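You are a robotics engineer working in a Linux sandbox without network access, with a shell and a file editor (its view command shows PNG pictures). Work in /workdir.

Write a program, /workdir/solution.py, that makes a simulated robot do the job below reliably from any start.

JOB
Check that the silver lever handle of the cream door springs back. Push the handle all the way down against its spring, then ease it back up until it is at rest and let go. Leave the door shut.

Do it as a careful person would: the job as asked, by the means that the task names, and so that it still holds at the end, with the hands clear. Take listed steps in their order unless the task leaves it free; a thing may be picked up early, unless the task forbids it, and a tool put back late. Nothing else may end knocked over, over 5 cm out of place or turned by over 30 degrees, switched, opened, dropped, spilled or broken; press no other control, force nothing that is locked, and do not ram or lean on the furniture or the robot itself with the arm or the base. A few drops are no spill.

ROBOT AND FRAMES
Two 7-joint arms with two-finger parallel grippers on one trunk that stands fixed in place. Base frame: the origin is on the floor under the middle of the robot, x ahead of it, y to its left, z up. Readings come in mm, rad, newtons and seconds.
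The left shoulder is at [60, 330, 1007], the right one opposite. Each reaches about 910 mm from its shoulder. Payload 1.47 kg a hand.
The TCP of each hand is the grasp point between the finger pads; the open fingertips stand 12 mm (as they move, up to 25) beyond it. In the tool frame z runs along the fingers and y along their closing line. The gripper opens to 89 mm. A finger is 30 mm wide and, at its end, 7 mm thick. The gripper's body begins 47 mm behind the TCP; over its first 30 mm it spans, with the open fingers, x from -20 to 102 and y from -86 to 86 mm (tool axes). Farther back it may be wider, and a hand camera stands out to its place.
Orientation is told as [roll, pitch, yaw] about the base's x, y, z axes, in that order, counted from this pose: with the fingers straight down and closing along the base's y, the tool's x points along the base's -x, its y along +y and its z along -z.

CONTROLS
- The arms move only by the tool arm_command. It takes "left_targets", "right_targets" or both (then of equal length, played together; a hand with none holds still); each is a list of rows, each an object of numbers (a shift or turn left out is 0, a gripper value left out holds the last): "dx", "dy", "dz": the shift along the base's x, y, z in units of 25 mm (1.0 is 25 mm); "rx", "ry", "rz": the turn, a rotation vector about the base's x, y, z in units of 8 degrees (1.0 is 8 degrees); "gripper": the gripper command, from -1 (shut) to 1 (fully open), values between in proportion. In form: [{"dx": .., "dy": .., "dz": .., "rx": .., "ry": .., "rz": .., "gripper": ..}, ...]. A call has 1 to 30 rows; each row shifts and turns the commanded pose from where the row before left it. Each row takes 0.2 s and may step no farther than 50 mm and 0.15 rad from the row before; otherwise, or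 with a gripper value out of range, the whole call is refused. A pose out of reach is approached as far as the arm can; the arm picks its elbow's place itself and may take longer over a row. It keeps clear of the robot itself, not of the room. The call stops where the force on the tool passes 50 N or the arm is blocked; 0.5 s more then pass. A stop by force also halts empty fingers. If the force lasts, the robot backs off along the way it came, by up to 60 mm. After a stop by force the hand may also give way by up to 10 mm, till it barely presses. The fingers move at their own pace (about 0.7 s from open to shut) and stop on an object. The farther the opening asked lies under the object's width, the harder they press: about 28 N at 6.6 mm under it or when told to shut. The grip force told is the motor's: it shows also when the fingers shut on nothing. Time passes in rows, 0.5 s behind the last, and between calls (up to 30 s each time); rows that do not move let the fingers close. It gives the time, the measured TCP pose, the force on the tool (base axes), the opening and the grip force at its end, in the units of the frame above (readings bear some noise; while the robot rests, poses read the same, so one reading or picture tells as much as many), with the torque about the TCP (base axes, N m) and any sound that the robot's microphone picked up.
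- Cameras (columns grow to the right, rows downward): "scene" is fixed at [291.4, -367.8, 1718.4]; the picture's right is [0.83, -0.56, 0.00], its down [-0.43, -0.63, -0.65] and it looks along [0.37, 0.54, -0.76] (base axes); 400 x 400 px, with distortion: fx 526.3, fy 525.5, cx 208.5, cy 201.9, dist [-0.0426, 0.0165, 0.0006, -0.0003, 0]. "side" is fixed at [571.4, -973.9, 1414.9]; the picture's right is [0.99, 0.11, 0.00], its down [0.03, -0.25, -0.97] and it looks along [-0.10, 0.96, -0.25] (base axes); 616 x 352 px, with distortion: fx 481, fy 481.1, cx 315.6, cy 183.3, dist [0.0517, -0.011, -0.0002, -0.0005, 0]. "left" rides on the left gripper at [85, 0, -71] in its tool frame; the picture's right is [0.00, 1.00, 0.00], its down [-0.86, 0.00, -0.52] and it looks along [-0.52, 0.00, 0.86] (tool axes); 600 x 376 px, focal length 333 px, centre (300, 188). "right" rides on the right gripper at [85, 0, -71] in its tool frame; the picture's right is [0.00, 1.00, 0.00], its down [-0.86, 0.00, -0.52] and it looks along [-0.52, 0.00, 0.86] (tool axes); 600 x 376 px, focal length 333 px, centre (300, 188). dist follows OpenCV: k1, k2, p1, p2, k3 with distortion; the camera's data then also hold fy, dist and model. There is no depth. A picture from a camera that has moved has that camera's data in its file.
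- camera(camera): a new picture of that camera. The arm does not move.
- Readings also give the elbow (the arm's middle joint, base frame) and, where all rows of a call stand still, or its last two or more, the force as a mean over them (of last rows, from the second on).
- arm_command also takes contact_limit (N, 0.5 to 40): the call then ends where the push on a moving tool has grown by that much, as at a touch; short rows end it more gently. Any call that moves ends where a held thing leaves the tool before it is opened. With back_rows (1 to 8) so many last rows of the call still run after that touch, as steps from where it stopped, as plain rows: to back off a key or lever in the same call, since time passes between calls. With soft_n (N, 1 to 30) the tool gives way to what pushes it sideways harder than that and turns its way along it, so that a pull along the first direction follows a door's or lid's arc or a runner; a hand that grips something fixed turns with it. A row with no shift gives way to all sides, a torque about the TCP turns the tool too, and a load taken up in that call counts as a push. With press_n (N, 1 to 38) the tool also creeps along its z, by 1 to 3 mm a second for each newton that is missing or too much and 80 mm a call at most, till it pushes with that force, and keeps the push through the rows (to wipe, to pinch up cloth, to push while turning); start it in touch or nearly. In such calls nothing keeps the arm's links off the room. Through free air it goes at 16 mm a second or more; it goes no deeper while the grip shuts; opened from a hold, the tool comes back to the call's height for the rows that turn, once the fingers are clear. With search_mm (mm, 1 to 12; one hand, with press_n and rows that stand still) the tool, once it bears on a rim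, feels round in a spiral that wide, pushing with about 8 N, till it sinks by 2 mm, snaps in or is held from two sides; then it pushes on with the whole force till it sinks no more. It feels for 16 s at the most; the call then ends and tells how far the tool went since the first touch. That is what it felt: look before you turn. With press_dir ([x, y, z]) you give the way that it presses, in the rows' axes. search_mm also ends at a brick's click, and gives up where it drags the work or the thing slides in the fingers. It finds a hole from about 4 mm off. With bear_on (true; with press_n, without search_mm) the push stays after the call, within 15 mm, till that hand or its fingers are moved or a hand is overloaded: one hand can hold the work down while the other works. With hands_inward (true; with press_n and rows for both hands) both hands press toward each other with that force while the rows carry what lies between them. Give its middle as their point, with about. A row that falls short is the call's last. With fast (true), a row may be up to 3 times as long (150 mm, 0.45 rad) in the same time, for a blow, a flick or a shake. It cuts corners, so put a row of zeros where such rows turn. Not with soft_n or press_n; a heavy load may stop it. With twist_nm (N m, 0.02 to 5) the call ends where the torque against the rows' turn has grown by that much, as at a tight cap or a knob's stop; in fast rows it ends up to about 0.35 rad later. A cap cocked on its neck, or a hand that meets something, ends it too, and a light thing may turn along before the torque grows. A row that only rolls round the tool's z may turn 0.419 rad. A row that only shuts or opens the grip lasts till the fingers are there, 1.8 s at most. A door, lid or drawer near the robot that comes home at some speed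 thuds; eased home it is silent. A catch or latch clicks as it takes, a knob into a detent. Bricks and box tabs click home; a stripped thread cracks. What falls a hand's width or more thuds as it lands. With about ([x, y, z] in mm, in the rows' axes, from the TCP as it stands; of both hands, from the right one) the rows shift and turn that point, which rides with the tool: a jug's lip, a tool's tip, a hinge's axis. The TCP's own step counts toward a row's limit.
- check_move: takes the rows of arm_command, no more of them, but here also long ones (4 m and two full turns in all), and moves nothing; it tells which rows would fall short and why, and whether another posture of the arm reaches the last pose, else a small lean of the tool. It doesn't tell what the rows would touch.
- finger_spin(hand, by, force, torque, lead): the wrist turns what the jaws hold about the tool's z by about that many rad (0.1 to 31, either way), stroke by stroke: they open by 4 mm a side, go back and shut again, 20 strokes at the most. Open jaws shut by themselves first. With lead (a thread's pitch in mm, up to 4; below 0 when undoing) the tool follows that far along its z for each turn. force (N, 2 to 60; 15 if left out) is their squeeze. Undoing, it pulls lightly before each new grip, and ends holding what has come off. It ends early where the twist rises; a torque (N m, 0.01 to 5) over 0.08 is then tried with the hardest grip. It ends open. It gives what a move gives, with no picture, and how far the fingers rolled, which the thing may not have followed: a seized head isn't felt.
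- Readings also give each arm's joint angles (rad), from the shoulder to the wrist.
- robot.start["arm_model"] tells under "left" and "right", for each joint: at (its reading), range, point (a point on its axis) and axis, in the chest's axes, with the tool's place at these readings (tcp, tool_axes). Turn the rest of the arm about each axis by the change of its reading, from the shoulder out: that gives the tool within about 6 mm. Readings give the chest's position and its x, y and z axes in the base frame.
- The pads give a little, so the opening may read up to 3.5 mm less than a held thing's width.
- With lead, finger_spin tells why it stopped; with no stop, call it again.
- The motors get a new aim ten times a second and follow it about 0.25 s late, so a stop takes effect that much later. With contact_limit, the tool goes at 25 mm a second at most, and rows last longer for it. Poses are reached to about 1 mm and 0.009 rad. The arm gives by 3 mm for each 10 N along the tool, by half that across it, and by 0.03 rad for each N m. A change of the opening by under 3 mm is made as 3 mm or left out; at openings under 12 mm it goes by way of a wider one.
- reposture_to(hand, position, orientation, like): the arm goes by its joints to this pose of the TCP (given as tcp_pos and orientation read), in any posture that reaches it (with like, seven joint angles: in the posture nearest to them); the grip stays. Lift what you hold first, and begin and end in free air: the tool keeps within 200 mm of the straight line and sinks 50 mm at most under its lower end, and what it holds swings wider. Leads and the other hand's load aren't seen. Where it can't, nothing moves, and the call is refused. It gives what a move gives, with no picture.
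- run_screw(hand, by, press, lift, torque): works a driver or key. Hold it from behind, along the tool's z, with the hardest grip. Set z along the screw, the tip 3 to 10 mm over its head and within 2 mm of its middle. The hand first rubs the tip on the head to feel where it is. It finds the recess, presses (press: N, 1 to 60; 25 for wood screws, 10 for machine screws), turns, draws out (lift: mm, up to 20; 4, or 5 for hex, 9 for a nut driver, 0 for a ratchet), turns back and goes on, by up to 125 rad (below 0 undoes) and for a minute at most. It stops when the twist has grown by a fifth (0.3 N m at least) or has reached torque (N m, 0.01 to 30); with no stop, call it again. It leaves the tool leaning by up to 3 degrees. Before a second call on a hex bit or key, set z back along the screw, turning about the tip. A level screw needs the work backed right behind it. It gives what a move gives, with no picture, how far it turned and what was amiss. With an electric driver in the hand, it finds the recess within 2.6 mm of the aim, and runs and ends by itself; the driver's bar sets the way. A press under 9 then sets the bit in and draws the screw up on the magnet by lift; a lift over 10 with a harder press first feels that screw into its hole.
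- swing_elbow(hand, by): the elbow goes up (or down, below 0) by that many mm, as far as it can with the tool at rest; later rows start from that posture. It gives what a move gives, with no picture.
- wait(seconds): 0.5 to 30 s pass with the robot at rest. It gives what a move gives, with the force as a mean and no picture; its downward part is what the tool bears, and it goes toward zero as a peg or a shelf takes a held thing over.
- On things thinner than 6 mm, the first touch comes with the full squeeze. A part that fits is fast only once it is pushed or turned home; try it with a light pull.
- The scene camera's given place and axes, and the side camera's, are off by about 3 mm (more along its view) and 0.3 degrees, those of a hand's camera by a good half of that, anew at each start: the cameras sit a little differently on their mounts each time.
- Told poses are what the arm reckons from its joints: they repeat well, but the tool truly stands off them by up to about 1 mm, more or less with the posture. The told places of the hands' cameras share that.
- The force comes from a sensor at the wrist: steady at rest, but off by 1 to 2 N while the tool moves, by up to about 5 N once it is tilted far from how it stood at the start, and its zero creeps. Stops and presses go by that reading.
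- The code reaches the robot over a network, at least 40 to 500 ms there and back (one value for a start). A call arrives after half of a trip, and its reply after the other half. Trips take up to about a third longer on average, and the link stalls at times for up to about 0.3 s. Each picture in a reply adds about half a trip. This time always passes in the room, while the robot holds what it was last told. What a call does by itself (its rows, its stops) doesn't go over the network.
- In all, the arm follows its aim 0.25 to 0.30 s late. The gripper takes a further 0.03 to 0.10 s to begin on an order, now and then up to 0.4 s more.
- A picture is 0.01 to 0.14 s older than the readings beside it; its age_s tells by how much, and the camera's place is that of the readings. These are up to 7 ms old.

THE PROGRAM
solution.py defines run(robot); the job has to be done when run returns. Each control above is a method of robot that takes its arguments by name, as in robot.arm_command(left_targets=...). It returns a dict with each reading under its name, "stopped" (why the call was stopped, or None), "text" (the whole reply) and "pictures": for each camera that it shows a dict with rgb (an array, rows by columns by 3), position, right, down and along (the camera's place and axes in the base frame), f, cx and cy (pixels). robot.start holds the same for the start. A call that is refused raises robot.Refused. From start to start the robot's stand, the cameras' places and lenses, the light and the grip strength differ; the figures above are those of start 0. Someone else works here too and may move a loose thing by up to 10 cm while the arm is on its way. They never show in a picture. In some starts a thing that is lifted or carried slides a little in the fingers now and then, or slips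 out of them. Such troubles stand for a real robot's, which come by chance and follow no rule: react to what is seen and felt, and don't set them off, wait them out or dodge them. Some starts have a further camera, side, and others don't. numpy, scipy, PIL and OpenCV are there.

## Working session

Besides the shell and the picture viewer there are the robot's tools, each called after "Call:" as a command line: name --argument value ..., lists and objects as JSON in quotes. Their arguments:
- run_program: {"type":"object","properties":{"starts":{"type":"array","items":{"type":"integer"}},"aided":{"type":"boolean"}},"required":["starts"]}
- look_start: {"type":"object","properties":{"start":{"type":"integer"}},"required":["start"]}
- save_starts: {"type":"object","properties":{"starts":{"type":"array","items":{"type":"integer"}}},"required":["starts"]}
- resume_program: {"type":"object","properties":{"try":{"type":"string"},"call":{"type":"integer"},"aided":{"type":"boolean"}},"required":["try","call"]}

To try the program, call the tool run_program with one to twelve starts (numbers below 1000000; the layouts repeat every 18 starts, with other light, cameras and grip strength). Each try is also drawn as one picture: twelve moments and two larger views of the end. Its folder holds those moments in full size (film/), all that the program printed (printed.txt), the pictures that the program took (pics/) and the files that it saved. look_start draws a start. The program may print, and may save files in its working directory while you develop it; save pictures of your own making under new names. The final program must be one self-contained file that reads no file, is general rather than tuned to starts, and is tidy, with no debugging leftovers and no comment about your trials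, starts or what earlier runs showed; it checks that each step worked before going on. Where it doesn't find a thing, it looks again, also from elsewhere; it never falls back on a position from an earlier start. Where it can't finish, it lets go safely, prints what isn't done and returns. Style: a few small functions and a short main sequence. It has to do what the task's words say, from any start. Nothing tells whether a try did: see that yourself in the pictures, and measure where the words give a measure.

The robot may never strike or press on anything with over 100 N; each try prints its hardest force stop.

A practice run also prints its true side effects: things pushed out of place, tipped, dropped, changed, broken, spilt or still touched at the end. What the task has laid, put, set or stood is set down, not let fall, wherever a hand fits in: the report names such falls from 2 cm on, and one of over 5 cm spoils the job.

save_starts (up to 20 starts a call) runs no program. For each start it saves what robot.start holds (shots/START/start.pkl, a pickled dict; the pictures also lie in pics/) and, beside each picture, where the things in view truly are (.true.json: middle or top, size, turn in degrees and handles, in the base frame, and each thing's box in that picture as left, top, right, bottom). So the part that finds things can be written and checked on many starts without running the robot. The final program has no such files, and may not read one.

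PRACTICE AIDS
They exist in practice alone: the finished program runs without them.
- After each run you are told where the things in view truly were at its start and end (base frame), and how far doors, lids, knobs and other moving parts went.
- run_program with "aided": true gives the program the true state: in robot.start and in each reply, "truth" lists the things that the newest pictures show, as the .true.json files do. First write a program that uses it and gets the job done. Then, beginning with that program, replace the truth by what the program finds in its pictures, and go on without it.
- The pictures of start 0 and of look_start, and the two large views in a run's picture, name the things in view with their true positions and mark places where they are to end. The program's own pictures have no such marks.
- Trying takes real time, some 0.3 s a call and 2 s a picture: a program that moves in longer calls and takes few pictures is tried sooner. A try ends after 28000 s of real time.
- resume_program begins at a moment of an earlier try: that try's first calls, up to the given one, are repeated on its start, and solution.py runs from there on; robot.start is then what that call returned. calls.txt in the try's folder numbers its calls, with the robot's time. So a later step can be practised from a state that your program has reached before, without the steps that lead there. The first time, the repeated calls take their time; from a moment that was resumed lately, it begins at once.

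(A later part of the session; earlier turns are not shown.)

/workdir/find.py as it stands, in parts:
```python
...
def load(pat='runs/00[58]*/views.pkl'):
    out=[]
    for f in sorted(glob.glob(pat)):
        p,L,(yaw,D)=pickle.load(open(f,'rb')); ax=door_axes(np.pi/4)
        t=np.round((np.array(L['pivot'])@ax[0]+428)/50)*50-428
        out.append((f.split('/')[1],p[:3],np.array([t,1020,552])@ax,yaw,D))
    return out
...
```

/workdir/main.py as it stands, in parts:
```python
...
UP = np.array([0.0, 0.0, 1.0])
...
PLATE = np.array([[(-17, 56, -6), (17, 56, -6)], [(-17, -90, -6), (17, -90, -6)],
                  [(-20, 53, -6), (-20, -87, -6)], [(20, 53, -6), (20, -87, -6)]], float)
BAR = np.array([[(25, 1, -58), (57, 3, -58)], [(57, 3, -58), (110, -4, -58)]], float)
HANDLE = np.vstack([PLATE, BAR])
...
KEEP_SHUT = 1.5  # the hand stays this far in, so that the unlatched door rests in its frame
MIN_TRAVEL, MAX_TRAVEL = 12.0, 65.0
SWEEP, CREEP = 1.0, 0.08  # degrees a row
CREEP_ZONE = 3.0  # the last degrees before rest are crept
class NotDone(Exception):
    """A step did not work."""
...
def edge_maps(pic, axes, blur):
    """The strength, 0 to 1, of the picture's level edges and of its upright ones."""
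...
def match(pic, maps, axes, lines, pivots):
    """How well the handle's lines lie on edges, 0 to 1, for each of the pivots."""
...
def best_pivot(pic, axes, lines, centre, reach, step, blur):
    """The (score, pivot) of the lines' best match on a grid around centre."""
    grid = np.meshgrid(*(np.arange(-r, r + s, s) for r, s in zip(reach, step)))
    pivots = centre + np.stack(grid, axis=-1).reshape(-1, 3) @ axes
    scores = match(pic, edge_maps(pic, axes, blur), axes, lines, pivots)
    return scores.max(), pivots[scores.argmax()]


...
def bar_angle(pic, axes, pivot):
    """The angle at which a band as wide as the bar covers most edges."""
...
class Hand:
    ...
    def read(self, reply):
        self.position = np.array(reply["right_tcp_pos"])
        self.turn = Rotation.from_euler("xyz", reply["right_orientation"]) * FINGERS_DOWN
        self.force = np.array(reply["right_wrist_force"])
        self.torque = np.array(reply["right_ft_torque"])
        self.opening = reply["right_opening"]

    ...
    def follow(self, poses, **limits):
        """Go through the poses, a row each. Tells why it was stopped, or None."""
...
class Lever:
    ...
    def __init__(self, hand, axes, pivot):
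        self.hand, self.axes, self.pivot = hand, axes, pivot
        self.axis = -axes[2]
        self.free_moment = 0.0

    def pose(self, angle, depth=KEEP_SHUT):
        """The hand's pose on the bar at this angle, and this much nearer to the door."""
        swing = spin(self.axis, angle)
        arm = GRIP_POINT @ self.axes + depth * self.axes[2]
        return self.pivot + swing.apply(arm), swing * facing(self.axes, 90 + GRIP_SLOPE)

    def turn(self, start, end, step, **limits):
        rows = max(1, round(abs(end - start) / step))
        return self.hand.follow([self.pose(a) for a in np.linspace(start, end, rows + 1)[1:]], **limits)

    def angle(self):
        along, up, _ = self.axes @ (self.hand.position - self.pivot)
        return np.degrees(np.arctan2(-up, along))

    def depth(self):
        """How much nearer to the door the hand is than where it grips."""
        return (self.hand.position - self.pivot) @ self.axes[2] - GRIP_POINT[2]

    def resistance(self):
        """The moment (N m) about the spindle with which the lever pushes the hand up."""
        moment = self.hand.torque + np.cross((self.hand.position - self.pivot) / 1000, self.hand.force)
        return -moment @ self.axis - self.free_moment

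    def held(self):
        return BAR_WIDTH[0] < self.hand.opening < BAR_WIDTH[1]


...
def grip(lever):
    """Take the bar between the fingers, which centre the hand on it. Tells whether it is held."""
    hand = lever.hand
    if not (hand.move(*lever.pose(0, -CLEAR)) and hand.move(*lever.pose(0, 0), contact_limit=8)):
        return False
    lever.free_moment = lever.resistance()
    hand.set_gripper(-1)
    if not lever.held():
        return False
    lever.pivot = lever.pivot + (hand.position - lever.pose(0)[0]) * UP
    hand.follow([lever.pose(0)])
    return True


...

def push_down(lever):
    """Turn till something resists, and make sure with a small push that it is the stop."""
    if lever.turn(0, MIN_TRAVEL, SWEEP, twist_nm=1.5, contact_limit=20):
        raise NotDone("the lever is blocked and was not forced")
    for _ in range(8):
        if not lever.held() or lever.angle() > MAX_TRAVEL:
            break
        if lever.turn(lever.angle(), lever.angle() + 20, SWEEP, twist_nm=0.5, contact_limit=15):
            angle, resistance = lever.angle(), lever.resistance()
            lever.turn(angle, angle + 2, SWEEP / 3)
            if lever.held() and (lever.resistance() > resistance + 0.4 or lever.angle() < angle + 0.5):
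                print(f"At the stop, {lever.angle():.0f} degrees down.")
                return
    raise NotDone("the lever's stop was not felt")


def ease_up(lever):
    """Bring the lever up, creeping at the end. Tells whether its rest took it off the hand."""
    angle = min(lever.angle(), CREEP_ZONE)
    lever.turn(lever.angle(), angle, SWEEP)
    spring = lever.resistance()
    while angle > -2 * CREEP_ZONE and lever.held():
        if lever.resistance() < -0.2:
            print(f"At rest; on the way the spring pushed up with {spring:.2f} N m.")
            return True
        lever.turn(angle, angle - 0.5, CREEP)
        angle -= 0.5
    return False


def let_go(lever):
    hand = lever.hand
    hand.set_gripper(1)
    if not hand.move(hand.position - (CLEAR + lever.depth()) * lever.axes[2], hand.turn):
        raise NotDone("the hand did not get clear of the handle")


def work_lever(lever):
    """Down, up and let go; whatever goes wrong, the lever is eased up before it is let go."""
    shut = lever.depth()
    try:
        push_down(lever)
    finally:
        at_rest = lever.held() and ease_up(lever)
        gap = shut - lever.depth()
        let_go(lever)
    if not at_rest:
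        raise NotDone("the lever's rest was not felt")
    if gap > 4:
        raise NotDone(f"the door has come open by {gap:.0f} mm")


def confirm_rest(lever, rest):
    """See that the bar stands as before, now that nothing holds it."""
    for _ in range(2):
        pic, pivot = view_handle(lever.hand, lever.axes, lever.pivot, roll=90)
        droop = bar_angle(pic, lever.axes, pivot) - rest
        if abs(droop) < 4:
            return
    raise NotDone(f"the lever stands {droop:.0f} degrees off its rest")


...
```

Call:
run_program --starts '[30,2]' --aided true

```text
start 30: the program ran to its end; ended at 109 s after 64 calls; force stops 0; side effects: none; picture: runs/015_start30/film.png
truly, at the start (base frame, mm): door lever middle [750.0, 59.0, 1021.0], turned to -0.0 degrees (shut 0.0, open 40.0); door middle [546.0, 263.0, 999.0], turned to 0.0 degrees (shut 0.0, open 100.0)
truly, at the end (base frame, mm): door lever middle [750.0, 59.0, 1021.0], turned to -0.0 degrees (shut 0.0, open 40.0); door middle [546.0, 263.0, 999.0], turned to 0.0 degrees (shut 0.0, open 100.0)
truly, parts that move: door lever turns from 0 (shut) to 40 (open) degrees: -0 at the start, -0 to 40 on the way, -0 at the end; door turns from 0 (shut) to 100 (open) degrees: 0 at the start, 0 to 0.1 on the way, 0 at the end
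 -2.4] T [-0.01  0.07  0.21] res 0.14 ang 14.7 roll 14.7 15.6  [14.2, -0.0] 
-4 F [-3.7  0.7 -3.7] T [0.1  0.43 0.24] res 0.20 ang 15.0 roll 14.9 15.6  [14.5, -0.0] 
-5 F [-3.9  1.3 -4. ] T [0.15 0.5  0.2 ] res 0.20 ang 15.1 roll 15.0 15.6  [14.5, -0.0] 
-4 F [-3.6  2.  -3.5] T [ 0.02 -0.06  0.08] res 0.15 ang 15.1 roll 15.0 15.6  [14.5, -0.0] 
-3 F [-3.3  0.6 -3.8] T [-0.06 -0.15  0.16] res 0.12 ang 14.9 roll 14.8 15.6  [14.4, -0.0] 
-2 F [-2.6  0.6 -2.9] T [0.11 0.39 0.34] res 0.32 ang 14.7 roll 14.7 15.6  [14.2, -0.0] 
-1 F [-3.4  0.4 -2.4] T [0.09 0.53 0.4 ] res 0.35 ang 14.4 roll 14.5 15.6  [13.9, -0.0] 
0 F [-2.5  0.5 -1.6] T [-0.01 -0.21  0.4 ] res 0.37 ang 14.1 roll 14.3 15.6  [13.7, -0.0] 
to the stop
36 F [-3.8  1.  -0.4] T [0.13 0.39 0.41] res 0.28 ang 35.7 roll 35.2 15.6  [34.7, 0.0] 
37 F [-4.   2.1 -1.8] T [0.   0.24 0.37] res 0.30 ang 36.7 roll 36.3 15.6  [35.8, -0.0] 
38 F [-3.8  1.2 -0.4] T [-0.15 -0.13  0.41] res 0.27 ang 37.7 roll 37.2 15.6  [36.6, 0.0] 
39 F [-3.7  1.5 -0.2] T [0.01 0.21 0.41] res 0.30 ang 38.7 roll 38.3 15.6  [37.8, 0.0] 
40 F [-4.   1.5  0.1] T [-0.06  0.25  0.38] res 0.24 ang 39.8 roll 39.3 15.6  [38.8, 0.0] 
41 F [-3.2  2.8  0.3] T [-0.11 -0.07  0.28] res 0.27 ang 40.9 roll 40.3 15.6  [39.8, 0.0] 
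42 F [-2.5  3.6  0.3] T [-0.05 -0.04  0.46] res 0.54 ang 41.1 roll 40.7 15.6  [40.0, 0.0] 
43 F [-0.6  5.4 -1.7] T [-0.14 -0.18  0.78] res 1.07 ang 41.1 roll 41.4 16.1  [40.0, -0.0] 
44 F [-0.2  4.9 -1.6] T [0.07 0.38 0.92] res 1.20 ang 41.1 roll 42.2 16.3  [40.0, -0.0] 
45 F [ 0.8  7.9 -3. ] T [0.13 0.48 0.87] res 1.41 ang 41.1 roll 43.3 16.8  [40.0, -0.0] 
46 F [ 1.4  9.1 -2.1] T [0.05 0.35 0.96] res 1.61 ang 41.1 roll 44.1 17.5  [40.0, -0.0] 
47 F [ 4.1 10.5 -3.7] T [-0.09  0.01  0.97] res 1.85 ang 41.1 roll 45.2 18.0  [40.0, -0.0] 
46 F [ 2.7  8.7 -2.4] T [-0.09 -0.01  0.67] res 1.36 ang 41.1 roll 44.7 17.5  [40.0, -0.0] 
44 F [ 0.2  4.7 -1.2] T [-0.12  0.01  0.62] res 0.91 ang 41.0 roll 42.8 16.8  [40.0, -0.0] 
42 F [-2.   3.2  0.1] T [0.12 0.34 0.57] res 0.64 ang 41.0 roll 40.8 15.6  [40.0, 0.0] 
40 F [-3.3  2.6 -0. ] T [0.06 0.33 0.3 ] res 0.27 ang 40.0 roll 39.6 15.6  [39.1, 0.1] 
38 F [-2.9  1.9 -0.2] T [-0.14 -0.07  0.27] res 0.23 ang 37.9 roll 37.3 15.6  [36.8, 0.0] 
36 F [-1.3  0.5  0.4] T [-0.17 -0.12  0.24] res 0.20 ang 35.9 roll 35.3 15.6  [34.9, 0.0] 
At rest; on the way the spring pushed up with 0.07 N m.
bar angle 2.5
Done: the handle went down to its stop and is back at rest; the door is shut.
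maxF 11.9

start 2: the program ran to its end; ended at 123 s after 64 calls; force stops 0; side effects: none; picture: runs/015_start2/film.png
truly, at the start (base frame, mm): door lever middle [715.0, 94.0, 1021.0], turned to -0.0 degrees (shut 0.0, open 40.0); door middle [511.0, 298.0, 999.0], turned to 0.0 degrees (shut 0.0, open 100.0)
truly, at the end (base frame, mm): door lever middle [715.0, 94.0, 1021.0], turned to -0.0 degrees (shut 0.0, open 40.0); door middle [511.0, 298.0, 999.0], turned to -0.0 degrees (shut 0.0, open 100.0)
truly, parts that move: door lever turns from 0 (shut) to 40 (open) degrees: -0 at the start, -0 to 40 on the way, -0 at the end; door turns from 0 (shut) to 100 (open) degrees: 0 at the start, 0 to 0 on the way, -0 at the end
22] res 0.16 ang 15.1 roll 15.3 15.1  [15.2, -0.0] 
-4 F [ 1.8  4.5 -1.9] T [ 0.28  0.38 -0.19] res 0.23 ang 15.3 roll 15.5 15.1  [15.4, -0.0] 
-5 F [ 2.2  6.2 -1.5] T [-0.09 -0.31 -0.38] res 0.19 ang 15.5 roll 15.6 15.6  [15.6, -0.0] 
-4 F [ 2.1  5.3 -2. ] T [ 0.33  0.35 -0.24] res 0.26 ang 15.4 roll 15.6 15.1  [15.5, -0.0] 
-3 F [ 1.5  4.6 -1.6] T [ 0.01 -0.02 -0.25] res 0.17 ang 15.2 roll 15.4 15.1  [15.3, -0.0] 
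-2 F [ 2.2  3.6 -1.8] T [ 0.13  0.16 -0.13] res 0.23 ang 15.2 roll 15.4 15.1  [15.2, -0.0] 
-1 F [ 1.8  3.6 -1.2] T [ 0.06 -0.08 -0.14] res 0.21 ang 14.9 roll 15.2 15.1  [15.0, -0.0] 
0 F [ 2.6  1.7 -0.7] T [-0.15 -0.3  -0.06] res 0.15 ang 14.7 roll 15.0 15.1  [14.8, -0.0] 
to the stop
36 F [ 2.8 -0.1 -0.1] T [-0.12 -0.01  0.14] res 0.28 ang 35.8 roll 36.2 15.1  [35.9, 0.0] 
37 F [ 3.3  0.6 -1.5] T [-0.02  0.08  0.05] res 0.27 ang 36.6 roll 37.0 15.1  [36.7, -0.0] 
38 F [ 3.7  0.3 -1.7] T [-0.18 -0.09  0.16] res 0.38 ang 37.8 roll 38.2 15.1  [37.8, -0.0] 
39 F [ 4.1  0.2 -1.7] T [-0.25 -0.29  0.15] res 0.39 ang 38.6 roll 39.1 15.1  [38.7, -0.0] 
40 F [2.5 0.4 0. ] T [ 0.1  -0.02  0.13] res 0.30 ang 39.8 roll 40.1 15.1  [39.8, 0.0] 
41 F [ 3.9  2.2 -1. ] T [0.12 0.05 0.26] res 0.63 ang 39.9 roll 40.5 15.1  [40.0, -0.0] 
42 F [ 5.3  3.2 -2. ] T [-0.16 -0.19  0.6 ] res 1.11 ang 39.9 roll 40.7 15.6  [40.0, -0.0] 
43 F [ 5.4  4.4 -0.6] T [0.03 0.19 0.95] res 1.55 ang 39.9 roll 41.5 16.1  [40.0, 0.0] 
44 F [ 5.4  4.9 -0.8] T [-0.22 -0.19  0.92] res 1.55 ang 39.9 roll 42.5 16.3  [40.0, -0.0] 
45 F [ 8.7  6.5 -3.8] T [-0.    0.02  1.06] res 1.97 ang 39.9 roll 43.3 16.8  [40.0, -0.0] 
46 F [ 9.8  7.  -5. ] T [-0.01 -0.02  1.  ] res 2.00 ang 39.9 roll 44.3 17.2  [40.0, -0.0] 
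47 F [ 9.8 11.  -4.6] T [-0.03 -0.14  1.02] res 2.28 ang 39.9 roll 45.2 18.0  [40.0, -0.0] 
46 F [10.4  8.9 -5.2] T [-0.05 -0.09  0.76] res 1.92 ang 39.9 roll 45.2 18.0  [40.0, -0.0] 
44 F [ 7.2  5.6 -2.2] T [0.02 0.05 0.66] res 1.43 ang 39.9 roll 43.0 16.8  [40.0, -0.0] 
42 F [4.9 2.8 0.9] T [-0.16 -0.19  0.68] res 1.14 ang 39.9 roll 41.1 15.6  [40.0, 0.0] 
40 F [ 2.6  0.8 -1.1] T [0.   0.22 0.08] res 0.29 ang 39.7 roll 40.2 15.1  [39.8, -0.0] 
38 F [ 3.7  0.7 -0.8] T [-0.05 -0.16  0.09] res 0.35 ang 37.8 roll 38.2 15.1  [37.9, -0.0] 
36 F [ 3.3 -0.5 -1.1] T [-0.32 -0.26  0.12] res 0.27 ang 36.0 roll 36.3 15.1  [35.9, -0.0] 
At rest; on the way the spring pushed up with 0.08 N m.
bar angle 1.75
Done: the handle went down to its stop and is back at rest; the door is shut.
maxF 15.5
```

```bash
cd /workdir && head -24 runs/015_start30/printed.txt; head -24 runs/015_start2/printed.txt
```

```text
search 0.60
bar angle 3.5
pivot err [ 1.7  3.  -1.8] scores [0.64, 0.63]
0 F [-1.9  0.3 -4.8] T [-0.03  0.1   0.54] res 0.51 ang 13.4 roll 13.7 15.6  [13.0, -0.0] 
1 F [-2.3  0.4 -4.8] T [-0.02  0.24  0.56] res 0.53 ang 13.3 roll 13.7 15.6  [12.9, -0.0] 
2 F [-1.6  0.4 -4.6] T [-0.02 -0.04  0.59] res 0.58 ang 13.1 roll 13.5 15.6  [12.7, -0.0] 
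3 F [-1.5 -0.3 -3.9] T [ 0.01 -0.21  0.73] res 0.66 ang 12.8 roll 13.3 15.6  [12.4, -0.0] 
4 F [-1.4 -0.6 -4.1] T [ 0.04 -0.26  0.76] res 0.66 ang 12.8 roll 13.5 15.6  [12.5, -0.0] 
3 F [-1.9 -1.1 -4.3] T [-0.05  0.46  0.79] res 0.64 ang 12.8 roll 13.6 16.1  [12.4, -0.0] 
2 F [-3.   0.1 -2.1] T [-0.06  0.45  0.7 ] res 0.63 ang 13.3 roll 13.9 15.6  [12.9, -0.0] 
1 F [-2.8  0.2 -2. ] T [-0.02 -0.17  0.47] res 0.41 ang 14.0 roll 14.2 15.6  [13.5, -0.0] 
0 F [-3.4  0.3 -2.1] T [0.03 0.51 0.49] res 0.42 ang 14.2 roll 14.3 15.6  [13.7, -0.0] 
-1 F [-2.2  0.5 -2.2] T [-0.02 -0.24  0.32] res 0.30 ang 14.4 roll 14.5 15.6  [13.9, -0.0] 
-2 F [-2.7  0.6 -2.2] T [0.08 0.27 0.37] res 0.34 ang 14.5 roll 14.6 15.6  [14.0, -0.0] 
-3 F [-3.2  0.2 -2.4] T [-0.01  0.07  0.21] res 0.14 ang 14.7 roll 14.7 15.6  [14.2, -0.0] 
-4 F [-3.7  0.7 -3.7] T [0.1  0.43 0.24] res 0.20 ang 15.0 roll 14.9 15.6  [14.5, -0.0] 
-5 F [-3.9  1.3 -4. ] T [0.15 0.5  0.2 ] res 0.20 ang 15.1 roll 15.0 15.6  [14.5, -0.0] 
-4 F [-3.6  2.  -3.5] T [ 0.02 -0.06  0.08] res 0.15 ang 15.1 roll 15.0 15.6  [14.5, -0.0] 
-3 F [-3.3  0.6 -3.8] T [-0.06 -0.15  0.16] res 0.12 ang 14.9 roll 14.8 15.6  [14.4, -0.0] 
-2 F [-2.6  0.6 -2.9] T [0.11 0.39 0.34] res 0.32 ang 14.7 roll 14.7 15.6  [14.2, -0.0] 
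-1 F [-3.4  0.4 -2.4] T [0.09 0.53 0.4 ] res 0.35 ang 14.4 roll 14.5 15.6  [13.9, -0.0] 
0 F [-2.5  0.5 -1.6] T [-0.01 -0.21  0.4 ] res 0.37 ang 14.1 roll 14.3 15.6  [13.7, -0.0] 
to the stop
36 F [-3.8  1.  -0.4] T [0.13 0.39 0.41] res 0.28 ang 35.7 roll 35.2 15.6  [34.7, 0.0] 
search 0.63
bar angle 2.0
pivot err [-0.5  1.2  2.7] scores [0.71, 0.65]
0 F [ 1.1 -0.2 -4.3] T [0.01 0.14 0.23] res 0.25 ang 14.2 roll 14.7 15.1  [14.2, -0.0] 
1 F [ 0.4 -0.4 -4.5] T [0.03 0.46 0.3 ] res 0.28 ang 14.0 roll 14.6 15.1  [14.1, -0.0] 
2 F [ 0.7 -0.1 -3.5] T [-0.12 -0.25  0.26] res 0.28 ang 13.7 roll 14.4 15.1  [13.9, -0.0] 
3 F [ 0.7 -0.1 -3.8] T [-0.04  0.21  0.47] res 0.48 ang 13.3 roll 14.2 15.6  [13.6, -0.0] 
4 F [ 1.   0.  -3.3] T [-0.09 -0.31  0.36] res 0.39 ang 13.3 roll 14.2 15.6  [13.6, -0.0] 
3 F [ 0.3 -0.3 -3.6] T [-0.09  0.    0.38] res 0.37 ang 13.3 roll 14.2 15.6  [13.6, -0.0] 
2 F [ 0.8 -0.2 -4.1] T [-0.03  0.19  0.36] res 0.37 ang 13.6 roll 14.4 15.6  [13.9, -0.0] 
1 F [ 0.5 -0.3 -3.8] T [-0.07 -0.04  0.23] res 0.23 ang 13.9 roll 14.5 15.1  [14.0, -0.0] 
0 F [ 0.7 -0.2 -3.7] T [-0.12 -0.25  0.14] res 0.14 ang 14.1 roll 14.7 15.1  [14.2, -0.0] 
-1 F [ 1.8  2.4 -1.1] T [-0.14 -0.33 -0.1 ] res 0.15 ang 14.7 roll 15.1 15.1  [14.8, -0.0] 
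-2 F [ 2.4  2.6 -1.7] T [ 0.03  0.11 -0.09] res 0.18 ang 15.0 roll 15.3 15.1  [15.1, -0.0] 
-3 F [ 2.   3.9 -1.4] T [-0.12 -0.3  -0.22] res 0.16 ang 15.1 roll 15.3 15.1  [15.2, -0.0] 
-4 F [ 1.8  4.5 -1.9] T [ 0.28  0.38 -0.19] res 0.23 ang 15.3 roll 15.5 15.1  [15.4, -0.0] 
-5 F [ 2.2  6.2 -1.5] T [-0.09 -0.31 -0.38] res 0.19 ang 15.5 roll 15.6 15.6  [15.6, -0.0] 
-4 F [ 2.1  5.3 -2. ] T [ 0.33  0.35 -0.24] res 0.26 ang 15.4 roll 15.6 15.1  [15.5, -0.0] 
-3 F [ 1.5  4.6 -1.6] T [ 0.01 -0.02 -0.25] res 0.17 ang 15.2 roll 15.4 15.1  [15.3, -0.0] 
-2 F [ 2.2  3.6 -1.8] T [ 0.13  0.16 -0.13] res 0.23 ang 15.2 roll 15.4 15.1  [15.2, -0.0] 
-1 F [ 1.8  3.6 -1.2] T [ 0.06 -0.08 -0.14] res 0.21 ang 14.9 roll 15.2 15.1  [15.0, -0.0] 
0 F [ 2.6  1.7 -0.7] T [-0.15 -0.3  -0.06] res 0.15 ang 14.7 roll 15.0 15.1  [14.8, -0.0] 
to the stop
36 F [ 2.8 -0.1 -0.1] T [-0.12 -0.01  0.14] res 0.28 ang 35.8 roll 36.2 15.1  [35.9, 0.0] 
```

```bash
cd /workdir && python3 - <<'EOF'
s = open('main.py').read()
old = s[s.index('    def turn(self, start, end'):s.index('    def angle(self):')]
new = '''    def turn(self, end, step):
        """Carry the bar along its arc to this angle, so many degrees a row."""
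        rows = max(1, round(abs(end - self.aim) / step))
        arc = [self.pose(angle) for angle in np.linspace(self.aim, end, rows + 1)[1:]]
        self.aim = self.angle() if self.hand.follow(arc, contact_limit=20) else end

'''
s = s.replace(old, new)
s = s.replace("        self.free_moment = 0.0\n", "        self.aim = 0.0\n        self.free_moment = 0.0\n")
s = s.replace("    hand.follow([lever.pose(0)])\n", "    lever.turn(0, SWEEP)\n")
old = s[s.index('def push_down(lever):'):s.index('def let_go(lever):')]
new = '''def push_down(lever):
    """Turn the lever down step by step. Tells whether it came to a firm stop far enough down."""
    for angle in range(6, MAX_TRAVEL, 2):
        before = lever.angle()
        lever.turn(angle, SWEEP)
        if not lever.held():
            break
        if lever.angle() < before + 0.6 and lever.resistance() > 0.6:
            print(f"The lever stops {lever.angle():.0f} degrees down.")
            return lever.angle() > MIN_TRAVEL
    return False


def ease_up(lever):
    """Bring the lever up, creeping at the end. Tells whether its rest took it off the hand."""
    lever.turn(CREEP_ZONE, SWEEP)
    spring = lever.resistance()
    for angle in np.arange(CREEP_ZONE - 0.5, -2 * CREEP_ZONE, -0.5):
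        if not lever.held():
            break
        lever.turn(angle, CREEP)
        if lever.resistance() < -0.2:
            print(f"The lever is at rest; just before, its spring pushed up with {spring:.2f} N m.")
            return True
    return False


'''
s = s.replace(old, new)
old = s[s.index('def work_lever(lever):'):s.index('def confirm_rest(')]
new = '''def work_lever(lever):
    """Down, up and let go. Also short of its stop, the lever is eased up before it is let go."""
    shut = lever.depth()
    try:
        at_stop = push_down(lever)
        at_rest = lever.held() and ease_up(lever)
        gap = shut - lever.depth()
    finally:
        let_go(lever)
    if not at_stop:
        raise NotDone("the lever did not go all the way down")
    if not at_rest:
        raise NotDone("the lever's rest was not felt")
    if gap > 4:
        raise NotDone(f"the door has come open by {gap:.0f} mm")


'''
s = s.replace(old, new)
s = s.replace('MIN_TRAVEL, MAX_TRAVEL = 12.0, 65.0', 'MIN_TRAVEL, MAX_TRAVEL = 15, 70')
open('main.py', 'w').write(s)
EOF
cat main.py dev.py > solution.py; python3 -c "import solution"
cat > ba.py <<'EOF'
import pickle, glob, numpy as np
from main import *
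for f in sorted(glob.glob('runs/01[2-9]*/fits.pkl')):
    log = pickle.load(open(f, 'rb'))
    print(f, [float(bar_angle(pic, axes, p)) for pic, axes, g, (s, p) in log[1:]])
log = pickle.load(open('runs/014_start17/fits.pkl', 'rb'))
cv2.imwrite('ba.png', np.hstack([cv2.resize(l[0]['rgb'][:260, 170:430], None, fx=2.5, fy=2.5, interpolation=cv2.INTER_CUBIC) for l in log[1:3]])[..., ::-1])
EOF
python3 ba.py
```

```text
runs/012_start0/fits.pkl [1.25, 1.75]
runs/012_start1/fits.pkl [2.25, 2.0]
runs/012_start10/fits.pkl [2.0, 0.0]
runs/012_start30/fits.pkl [2.5, 0.5]
runs/014_start0/fits.pkl [1.5, 1.5]
runs/014_start1/fits.pkl [1.5, 2.25]
runs/014_start10/fits.pkl [2.75, 1.75]
runs/014_start12/fits.pkl [2.25, 2.5]
runs/014_start13/fits.pkl [2.0, 2.75]
runs/014_start14/fits.pkl [2.25, 2.0]
runs/014_start15/fits.pkl [1.75, 1.75]
runs/014_start16/fits.pkl [2.5, 2.25]
runs/014_start17/fits.pkl [1.5, 5.0]
runs/014_start2/fits.pkl [2.0, 1.5]
runs/014_start30/fits.pkl [2.25]
runs/014_start8/fits.pkl [2.25, 2.5]
runs/015_start2/fits.pkl [2.0, 1.75]
runs/015_start30/fits.pkl [3.5, 2.5]
```

View /workdir/ba.png

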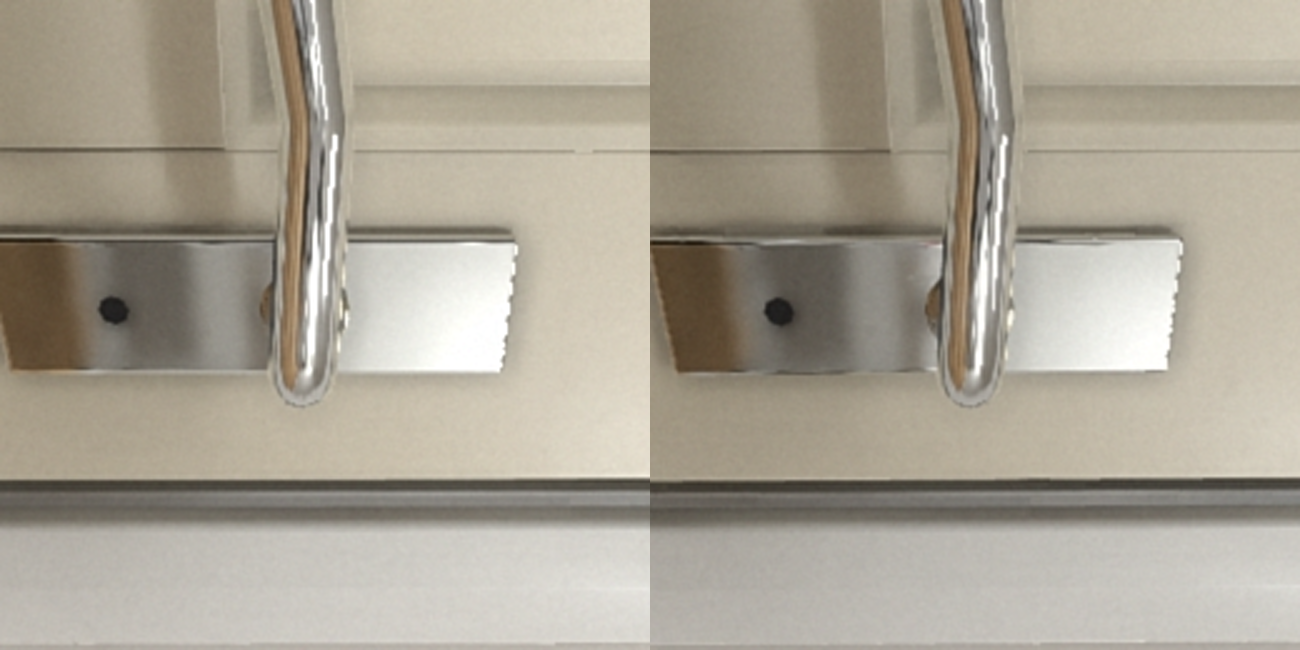

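Call:
run_program --starts '[10,30,0,1,17,18,19,20,22,23,24,26]' --aided true

```text
start 10: the program ran to its end; ended at 76 s after 45 calls; force stops 0; side effects: none; picture: runs/016_start10/film.png
truly, at the start (base frame, mm): door lever middle [750.0, 59.0, 1021.0], turned to -0.0 degrees (shut 0.0, open 40.0); door middle [546.0, 263.0, 999.0], turned to 0.0 degrees (shut 0.0, open 100.0)
truly, at the end (base frame, mm): door lever middle [750.0, 59.0, 1021.0], turned to -0.0 degrees (shut 0.0, open 40.0); door middle [546.0, 263.0, 999.0], turned to 0.0 degrees (shut 0.0, open 100.0)
truly, parts that move: door lever turns from 0 (shut) to 40 (open) degrees: -0 at the start, -0 to 40 on the way, -0 at the end; door turns from 0 (shut) to 100 (open) degrees: 0 at the start, 0 to 0 on the way, 0 at the end
search 0.61
bar angle 1.25
pivot err [ 2.6  4.  -1.8] scores [0.69, 0.62]
The lever stops 41 degrees down.
The lever is at rest; just before, its spring pushed up with 0.09 N m.
bar angle 1.75
Done: the handle went down to its stop and is back at rest; the door is shut.
maxF 7.0

start 30: the program ran to its end; ended at 76 s after 44 calls; force stops 0; side effects: none; picture: runs/016_start30/film.png
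truly, at the start (base frame, mm): door lever middle [750.0, 59.0, 1021.0], turned to -0.0 degrees (shut 0.0, open 40.0); door middle [546.0, 263.0, 999.0], turned to 0.0 degrees (shut 0.0, open 100.0)
truly, at the end (base frame, mm): door lever middle [750.0, 59.0, 1021.0], turned to -0.0 degrees (shut 0.0, open 40.0); door middle [546.0, 263.0, 999.0], turned to 0.0 degrees (shut 0.0, open 100.0)
truly, parts that move: door lever turns from 0 (shut) to 40 (open) degrees: -0 at the start, -0 to 40 on the way, -0 at the end; door turns from 0 (shut) to 100 (open) degrees: 0 at the start, 0 to 0 on the way, 0 at the end
search 0.60
bar angle 2.5
pivot err [ 2.5  2.8 -0.8] scores [0.7, 0.61]
The lever stops 41 degrees down.
The lever is at rest; just before, its spring pushed up with 0.11 N m.
bar angle 2.5
Done: the handle went down to its stop and is back at rest; the door is shut.
maxF 6.2

start 0: the program ran to its end; ended at 102 s after 46 calls; force stops 0; side effects: none; picture: runs/016_start0/film.png
truly, at the start (base frame, mm): door lever middle [679.0, 130.0, 1021.0], turned to -0.0 degrees (shut 0.0, open 40.0); door middle [475.0, 334.0, 999.0], turned to 0.0 degrees (shut 0.0, open 100.0)
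truly, at the end (base frame, mm): door lever middle [679.0, 130.0, 1021.0], turned to -0.0 degrees (shut 0.0, open 40.0); door middle [475.0, 334.0, 999.0], turned to 0.0 degrees (shut 0.0, open 100.0)
truly, parts that move: door lever turns from 0 (shut) to 40 (open) degrees: -0 at the start, -0 to 40 on the way, -0 at the end; door turns from 0 (shut) to 100 (open) degrees: 0 at the start, 0 to 0 on the way, 0 at the end
search 0.63
bar angle 1.75
pivot err [0.1 1.  2. ] scores [0.75, 0.62]
The lever stops 40 degrees down.
The lever is at rest; just before, its spring pushed up with 0.16 N m.
bar angle 4.0
Done: the handle went down to its stop and is back at rest; the door is shut.
maxF 6.5

start 1: the program ran to its end; ended at 89 s after 45 calls; force stops 0; side effects: none; picture: runs/016_start1/film.png
truly, at the start (base frame, mm): door lever middle [750.0, 59.0, 1021.0], turned to -0.0 degrees (shut 0.0, open 40.0); door middle [546.0, 263.0, 999.0], turned to 0.0 degrees (shut 0.0, open 100.0)
truly, at the end (base frame, mm): door lever middle [750.0, 59.0, 1021.0], turned to -0.0 degrees (shut 0.0, open 40.0); door middle [546.0, 263.0, 999.0], turned to 0.0 degrees (shut 0.0, open 100.0)
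truly, parts that move: door lever turns from 0 (shut) to 40 (open) degrees: -0 at the start, -0 to 40 on the way, -0 at the end; door turns from 0 (shut) to 100 (open) degrees: 0 at the start, 0 to 0 on the way, 0 at the end
search 0.67
bar angle 1.5
pivot err [-0.1  2.5 -1. ] scores [0.65, 0.58]
The lever stops 40 degrees down.
HEARD 77.0 ['heard: thud']
The lever is at rest; just before, its spring pushed up with 0.42 N m.
bar angle 1.75
Done: the handle went down to its stop and is back at rest; the door is shut.
maxF 10.0

start 17: the program ran to its end; ended at 78 s after 44 calls; force stops 0; side effects: none; picture: runs/016_start17/film.png
truly, at the start (base frame, mm): door lever middle [715.0, 94.0, 1021.0], turned to -0.0 degrees (shut 0.0, open 40.0); door middle [511.0, 298.0, 999.0], turned to 0.0 degrees (shut 0.0, open 100.0)
truly, at the end (base frame, mm): door lever middle [714.0, 94.0, 1021.0], turned to -0.0 degrees (shut 0.0, open 40.0); door middle [510.0, 298.0, 999.0], turned to 0.0 degrees (shut 0.0, open 100.0)
truly, parts that move: door lever turns from 0 (shut) to 40 (open) degrees: -0 at the start, -0 to 40 on the way, -0 at the end; door turns from 0 (shut) to 100 (open) degrees: 0 at the start, 0 to 0 on the way, 0 at the end
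search 0.63
bar angle 2.25
pivot err [ 3.1 -0.5  0.3] scores [0.7, 0.64]
The lever stops 41 degrees down.
The lever is at rest; just before, its spring pushed up with 0.12 N m.
bar angle 1.75
Done: the handle went down to its stop and is back at rest; the door is shut.
maxF 5.8

start 18: the program ran to its end; ended at 87 s after 45 calls; force stops 0; side effects: none; picture: runs/016_start18/film.png
truly, at the start (base frame, mm): door lever middle [679.0, 130.0, 1021.0], turned to -0.0 degrees (shut 0.0, open 40.0); door middle [475.0, 334.0, 999.0], turned to 0.0 degrees (shut 0.0, open 100.0)
truly, at the end (base frame, mm): door lever middle [679.0, 130.0, 1021.0], turned to -0.0 degrees (shut 0.0, open 40.0); door middle [475.0, 334.0, 999.0], turned to 0.0 degrees (shut 0.0, open 100.0)
truly, parts that move: door lever turns from 0 (shut) to 40 (open) degrees: -0 at the start, -0 to 40 on the way, -0 at the end; door turns from 0 (shut) to 100 (open) degrees: 0 at the start, 0 to 0 on the way, 0 at the end
search 0.65
bar angle 1.25
pivot err [0.5 2.  1.3] scores [0.73, 0.52]
The lever stops 41 degrees down.
The lever is at rest; just before, its spring pushed up with 0.15 N m.
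bar angle 2.0
Done: the handle went down to its stop and is back at rest; the door is shut.
maxF 7.3

start 19: the program ran to its end; ended at 87 s after 46 calls; force stops 0; side effects: none; picture: runs/016_start19/film.png
truly, at the start (base frame, mm): door lever middle [750.0, 59.0, 1021.0], turned to -0.0 degrees (shut 0.0, open 40.0); door middle [546.0, 263.0, 999.0], turned to 0.0 degrees (shut 0.0, open 100.0)
truly, at the end (base frame, mm): door lever middle [750.0, 59.0, 1021.0], turned to -0.0 degrees (shut 0.0, open 40.0); door middle [546.0, 263.0, 999.0], turned to -0.0 degrees (shut 0.0, open 100.0)
truly, parts that move: door lever turns from 0 (shut) to 40 (open) degrees: -0 at the start, -0 to 40 on the way, -0 at the end; door turns from 0 (shut) to 100 (open) degrees: 0 at the start, 0 to 0 on the way, -0 at the end
search 0.65
bar angle 2.25
pivot err [ 2.7  2.5 -0.9] scores [0.68, 0.61]
The lever stops 41 degrees down.
The lever is at rest; just before, its spring pushed up with 0.08 N m.
bar angle 2.25
Done: the handle went down to its stop and is back at rest; the door is shut.
maxF 7.8

start 20: the program ran to its end; ended at 84 s after 45 calls; force stops 0; side effects: none; picture: runs/016_start20/film.png
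truly, at the start (base frame, mm): door lever middle [715.0, 94.0, 1021.0], turned to -0.0 degrees (shut 0.0, open 40.0); door middle [511.0, 298.0, 999.0], turned to 0.0 degrees (shut 0.0, open 100.0)
truly, at the end (base frame, mm): door lever middle [714.0, 94.0, 1021.0], turned to -0.0 degrees (shut 0.0, open 40.0); door middle [510.0, 298.0, 999.0], turned to 0.0 degrees (shut 0.0, open 100.0)
truly, parts that move: door lever turns from 0 (shut) to 40 (open) degrees: -0 at the start, -0 to 40 on the way, -0 at the end; door turns from 0 (shut) to 100 (open) degrees: 0 at the start, 0 to 0 on the way, 0 at the end
search 0.62
bar angle 1.75
pivot err [1.7 1.  0.2] scores [0.7, 0.6]
The lever stops 41 degrees down.
The lever is at rest; just before, its spring pushed up with 0.19 N m.
bar angle 1.75
Done: the handle went down to its stop and is back at rest; the door is shut.
maxF 6.6

start 22: the program ran to its end; ended at 81 s after 45 calls; force stops 0; side effects: none; picture: runs/016_start22/film.png
truly, at the start (base frame, mm): door lever middle [750.0, 59.0, 1021.0], turned to -0.0 degrees (shut 0.0, open 40.0); door middle [546.0, 263.0, 999.0], turned to 0.0 degrees (shut 0.0, open 100.0)
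truly, at the end (base frame, mm): door lever middle [750.0, 59.0, 1021.0], turned to -0.0 degrees (shut 0.0, open 40.0); door middle [546.0, 263.0, 999.0], turned to 0.0 degrees (shut 0.0, open 100.0)
truly, parts that move: door lever turns from 0 (shut) to 40 (open) degrees: -0 at the start, -0 to 40 on the way, -0 at the end; door turns from 0 (shut) to 100 (open) degrees: 0 at the start, 0 to 0 on the way, 0 at the end
search 0.63
bar angle 2.0
pivot err [ 1.4  2.  -0.8] scores [0.69, 0.62]
The lever stops 41 degrees down.
The lever is at rest; just before, its spring pushed up with 0.21 N m.
bar angle 1.5
Done: the handle went down to its stop and is back at rest; the door is shut.
maxF 11.2

start 23: the program ran to its end; ended at 97 s after 45 calls; force stops 0; side effects: none; picture: runs/016_start23/film.png
truly, at the start (base frame, mm): door lever middle [715.0, 94.0, 1021.0], turned to -0.0 degrees (shut 0.0, open 40.0); door middle [511.0, 298.0, 999.0], turned to 0.0 degrees (shut 0.0, open 100.0)
truly, at the end (base frame, mm): door lever middle [714.0, 94.0, 1021.0], turned to -0.0 degrees (shut 0.0, open 40.0); door middle [510.0, 298.0, 999.0], turned to 0.0 degrees (shut 0.0, open 100.0)
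truly, parts that move: door lever turns from 0 (shut) to 40 (open) degrees: -0 at the start, -0 to 40 on the way, -0 at the end; door turns from 0 (shut) to 100 (open) degrees: 0 at the start, 0 to 0.1 on the way, 0 at the end
search 0.62
bar angle 2.0
pivot err [0.1 1.8 2.4] scores [0.74, 0.57]
The lever stops 40 degrees down.
The lever is at rest; just before, its spring pushed up with 0.21 N m.
bar angle 5.5
Done: the handle went down to its stop and is back at rest; the door is shut.
maxF 6.4

start 24: the program ran to its end; ended at 75 s after 45 calls; force stops 0; side effects: none; picture: runs/016_start24/film.png
truly, at the start (base frame, mm): door lever middle [679.0, 130.0, 1021.0], turned to -0.0 degrees (shut 0.0, open 40.0); door middle [475.0, 334.0, 999.0], turned to 0.0 degrees (shut 0.0, open 100.0)
truly, at the end (base frame, mm): door lever middle [679.0, 130.0, 1021.0], turned to -0.0 degrees (shut 0.0, open 40.0); door middle [475.0, 334.0, 999.0], turned to -0.0 degrees (shut 0.0, open 100.0)
truly, parts that move: door lever turns from 0 (shut) to 40 (open) degrees: -0 at the start, -0 to 40 on the way, -0 at the end; door turns from 0 (shut) to 100 (open) degrees: 0 at the start, 0 to 0 on the way, -0 at the end
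search 0.59
bar angle 1.5
pivot err [-0.4  1.2 -1.8] scores [0.75, 0.61]
The lever stops 40 degrees down.
The lever is at rest; just before, its spring pushed up with 0.15 N m.
bar angle 1.5
Done: the handle went down to its stop and is back at rest; the door is shut.
maxF 8.3

start 26: the program ran to its end; ended at 98 s after 45 calls; force stops 0; side effects: none; picture: runs/016_start26/film.png
truly, at the start (base frame, mm): door lever middle [715.0, 94.0, 1021.0], turned to -0.0 degrees (shut 0.0, open 40.0); door middle [511.0, 298.0, 999.0], turned to 0.0 degrees (shut 0.0, open 100.0)
truly, at the end (base frame, mm): door lever middle [715.0, 94.0, 1021.0], turned to -0.0 degrees (shut 0.0, open 40.0); door middle [510.0, 298.0, 999.0], turned to 0.0 degrees (shut 0.0, open 100.0)
truly, parts that move: door lever turns from 0 (shut) to 40 (open) degrees: -0 at the start, -0 to 40 on the way, -0 at the end; door turns from 0 (shut) to 100 (open) degrees: 0 at the start, 0 to 0 on the way, 0 at the end
search 0.64
bar angle 1.25
pivot err [ 1.6  1.2 -4.2] scores [0.68, 0.59]
The lever stops 41 degrees down.
The lever is at rest; just before, its spring pushed up with 0.46 N m.
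bar angle 1.25
Done: the handle went down to its stop and is back at rest; the door is shut.
maxF 5.0
```

```bash
cd /workdir && cat > ba.py <<'EOF'
import pickle, glob, numpy as np
from main import *
def variant(pic, axes, pivot, lines, half, blur):
    maps = edge_maps(pic, axes, blur)
    band = pivot + np.linspace(-half, half, 15)[:, None] * UP
    angles = np.arange(-10, 45, 0.25)
    turned = [lines @ Rotation.from_euler("z", angle, degrees=True).as_matrix() for angle in angles]
    return angles[np.argmax([match(pic, maps, axes, l, band).mean() for l in turned])]
logs = [pickle.load(open(f, 'rb')) for f in sorted(glob.glob('runs/01[4-9]*/fits.pkl'))]
logs = [l for l in logs if len(l) == 3]
short = np.array([[(25, 1, -58), (57, 3, -58)], [(57, 3, -58), (80, 0, -58)]], float)
for name, lines in (('outer', BAR[1:]), ('both', BAR), ('short', short)):
    for half in (7, 9):
        for blur in (1.0, 1.5, 2.5):
            v = np.array([[variant(pic, axes, p, lines, half, blur) for pic, axes, g, (s, p) in log[1:]] for log in logs])
            d = v[:, 1] - v[:, 0]
            print(name, half, blur, 'mean %.1f' % v.mean(), 'range', v.min(), v.max(), 'diff sd %.2f max %.2f' % (d.std(), abs(d).max()))
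EOF
python3 ba.py
```

```text
outer 7 1.0 mean 2.1 range 0.5 4.0 diff sd 0.68 max 2.25
outer 7 1.5 mean 2.1 range 1.25 5.5 diff sd 1.13 max 3.50
outer 7 2.5 mean 1.7 range 0.75 5.75 diff sd 1.47 max 4.25
outer 9 1.0 mean 3.3 range -0.75 5.75 diff sd 1.27 max 4.50
outer 9 1.5 mean 3.3 range 1.0 5.5 diff sd 0.98 max 2.25
outer 9 2.5 mean 3.4 range 2.25 8.25 diff sd 1.31 max 5.50
both 7 1.0 mean 2.2 range 1.0 5.75 diff sd 0.95 max 3.00
both 7 1.5 mean 2.2 range 1.25 5.5 diff sd 0.91 max 2.75
both 7 2.5 mean 1.9 range 0.75 5.75 diff sd 1.40 max 4.25
both 9 1.0 mean 2.8 range 0.0 5.75 diff sd 1.66 max 4.25
both 9 1.5 mean 3.2 range 0.5 5.25 diff sd 1.06 max 2.50
both 9 2.5 mean 3.2 range 2.25 5.5 diff sd 0.95 max 2.75
short 7 1.0 mean 2.2 range 1.25 3.5 diff sd 0.39 max 1.00
short 7 1.5 mean 2.0 range 0.75 3.25 diff sd 0.47 max 1.00
short 7 2.5 mean 1.6 range 0.75 3.25 diff sd 0.51 max 1.50
short 9 1.0 mean 2.8 range 0.25 5.75 diff sd 1.57 max 5.25
short 9 1.5 mean 3.2 range 0.5 5.0 diff sd 0.89 max 2.25
short 9 2.5 mean 3.2 range 2.0 5.75 diff sd 1.01 max 2.50
```

```bash
cd /workdir && ls runs/016_start10/pics; cat runs/016_start10/pics/*right.json | head -c 900; cat > srch.py <<'EOF'
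import pickle, glob, json, numpy as np
from PIL import Image
from main import *
short = np.array([[(25, 1, -58), (57, 3, -58)], [(57, 3, -58), (80, 0, -58)]], float)
for name, lines in (('long', HANDLE), ('short', np.vstack([PLATE, short]))):
    out, close = [], []
    for d in sorted(glob.glob('runs/01[46]*')):
        log = pickle.load(open(d + '/fits.pkl', 'rb'))
        axes, true = log[0][1], log[0][3][1]
        for j in sorted(glob.glob(d + '/pics/*right.json')):
            if '/000_' in j: continue
            c = json.load(open(j)); break
        pic = {k: np.array(v) if isinstance(v, list) else v for k, v in c.items()}
        pic['rgb'] = np.array(Image.open(j.replace('.json', '.png')).convert('RGB'))
        grid = np.meshgrid(*(np.arange(-r, r + s, s) for r, s in zip((440, 240, 15), (4, 4, 15))))
        centre = np.array([-380, 1000, true @ axes[2]]) @ axes
        pivots = centre + np.stack(grid, axis=-1).reshape(-1, 3) @ axes
        sc = match(pic, edge_maps(pic, axes, 2.5), axes, lines, pivots)
        far = np.linalg.norm(((pivots - true) @ axes.T)[:, :2], axis=1) > 24
        out.append((sc[~far].max(), sc[far].max()))
        close += [best_pivot(p, axes, lines, g, (24, 24, 36), (2, 2, 4), 2.5)[0] for p, a, g, r in log]
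    out = np.array(out); print(name, 'true min %.2f' % out[:, 0].min(), 'other max %.2f' % out[:, 1].max(), 'close min %.2f' % min(close))
EOF
python3 srch.py
```

```text
000_left.json
000_left.png
000_right.json
000_right.png
000_scene.json
000_scene.png
000_side.json
000_side.png
002_right.json
002_right.png
006_right.json
006_right.png
010_right.json
010_right.png
057_right.json
057_right.png
{"position": [246.5, -205.7, 1317.6], "right": [0.0003, 1.0, 0.0015], "down": [0.8538, -0.001, 0.5207], "along": [0.5207, 0.0012, -0.8538], "f": 332.6, "cx": 300.0, "cy": 188.0, "age_s": 0.043}{"position": [425.5, -113.6, 1255.4], "right": [0.696, -0.7179, 0.0036], "down": [-0.4693, -0.4587, -0.7545], "along": [0.5433, 0.5236, -0.6562], "f": 332.6, "cx": 300.0, "cy": 188.0, "age_s": 0.023}{"position": [641.2, -207.0, 1023.1], "right": [-0.0029, 0.0026, -1.0], "down": [-0.9669, 0.255, 0.0035], "along": [0.255, 0.9669, 0.0018], "f": 332.6, "cx": 300.0, "cy": 188.0, "age_s": 0.025}{"position": [533.2, -87.1, 1026.6], "right": [-0.0013, 0.0023, 1.0], "down": [0.2235, -0.9747, 0.0025], "along": [0.9747, 0.2236, 0.0008], "f": 332.6, "cx": 300.0, "cy": 188.0, "age_s": 0.048}{"position": [532.5, -86.3, 1019.6], "right": [-0.0003, -0.0034, 1.0], "down": [0.2258, -0.9742, -0.0033], "along": [0.974long true min 0.61 other max 0.59 close min 0.52
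short true min 0.58 other max 0.59 close min 0.60
```

```bash
cd /workdir && python3 - <<'EOF'
s = open('srch.py').read()
s = s.replace("far = np.linalg.norm(((pivots - true) @ axes.T)[:, :2], axis=1) > 24", "u = lambda p: (p - pic['position']) / np.linalg.norm(p - pic['position'], axis=-1, keepdims=True)\n        far = np.linalg.norm(u(pivots) - u(true), axis=1) * 333 > 14")
s = s.replace("out.append((sc[~far].max(), sc[far].max()))", "out.append((sc[~far].max(), sc[far].max(), *abs(axes @ (pivots[sc.argmax()] - true))))")
s = s.replace("'close min %.2f' % min(close))", "'close min %.2f' % min(close), 'worst offset', out[:, 2:].max(0).round(0))")
open('srch.py', 'w').write(s)
EOF
python3 srch.py
```

```text
long true min 0.61 other max 0.48 close min 0.52 worst offset [12. 12. 15.]
short true min 0.59 other max 0.47 close min 0.60 worst offset [16. 30. 15.]
```

```bash
cd /workdir && python3 - <<'EOF'
s = open('srch.py').read()
s = s.replace("for name, lines in (('long', HANDLE), ('short', np.vstack([PLATE, short]))):", "for name, lines in (('three', np.vstack([PLATE, short, [[(80, 0, -58), (110, -4, -58)]]])),):")
s = s.replace("    out = np.array(out);", "    print(np.array(out).round(2))\n    out = np.array(out);")
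open('srch3.py', 'w').write(s)
EOF
python3 srch3.py
```

```text
[[ 0.67  0.5   2.96  7.   15.  ]
 [ 0.65  0.39  7.84  4.    0.  ]
 [ 0.65  0.35 11.43  5.5  15.  ]
 [ 0.58  0.35 11.77  8.   15.  ]
 [ 0.63  0.38  2.81  4.5  15.  ]
 [ 0.62  0.46 10.71  2.   15.  ]
 [ 0.65  0.39  7.7   6.5  15.  ]
 [ 0.63  0.38 10.49  6.5  15.  ]
 [ 0.59  0.43  7.73  2.5  15.  ]
 [ 0.6   0.42  2.71  7.   15.  ]
 [ 0.63  0.35  8.52  8.5  15.  ]
 [ 0.69  0.37  9.19 11.5  15.  ]
 [ 0.63  0.48  3.39  7.   15.  ]
 [ 0.63  0.38 10.84  7.5  15.  ]
 [ 0.64  0.37 12.15  5.5  15.  ]
 [ 0.59  0.43  7.37  2.5  15.  ]
 [ 0.61  0.38  6.01 10.   15.  ]
 [ 0.68  0.37  9.37  4.5  15.  ]
 [ 0.6   0.47  6.21 26.   15.  ]
 [ 0.65  0.38 11.11  4.5  15.  ]
 [ 0.67  0.39  2.86  6.   15.  ]
 [ 0.66  0.4   5.05 10.5  15.  ]
 [ 0.61  0.34  6.46 11.5  15.  ]
 [ 0.64  0.36  8.52  8.5  15.  ]]
three true min 0.58 other max 0.50 close min 0.38 worst offset [12. 26. 15.]
```

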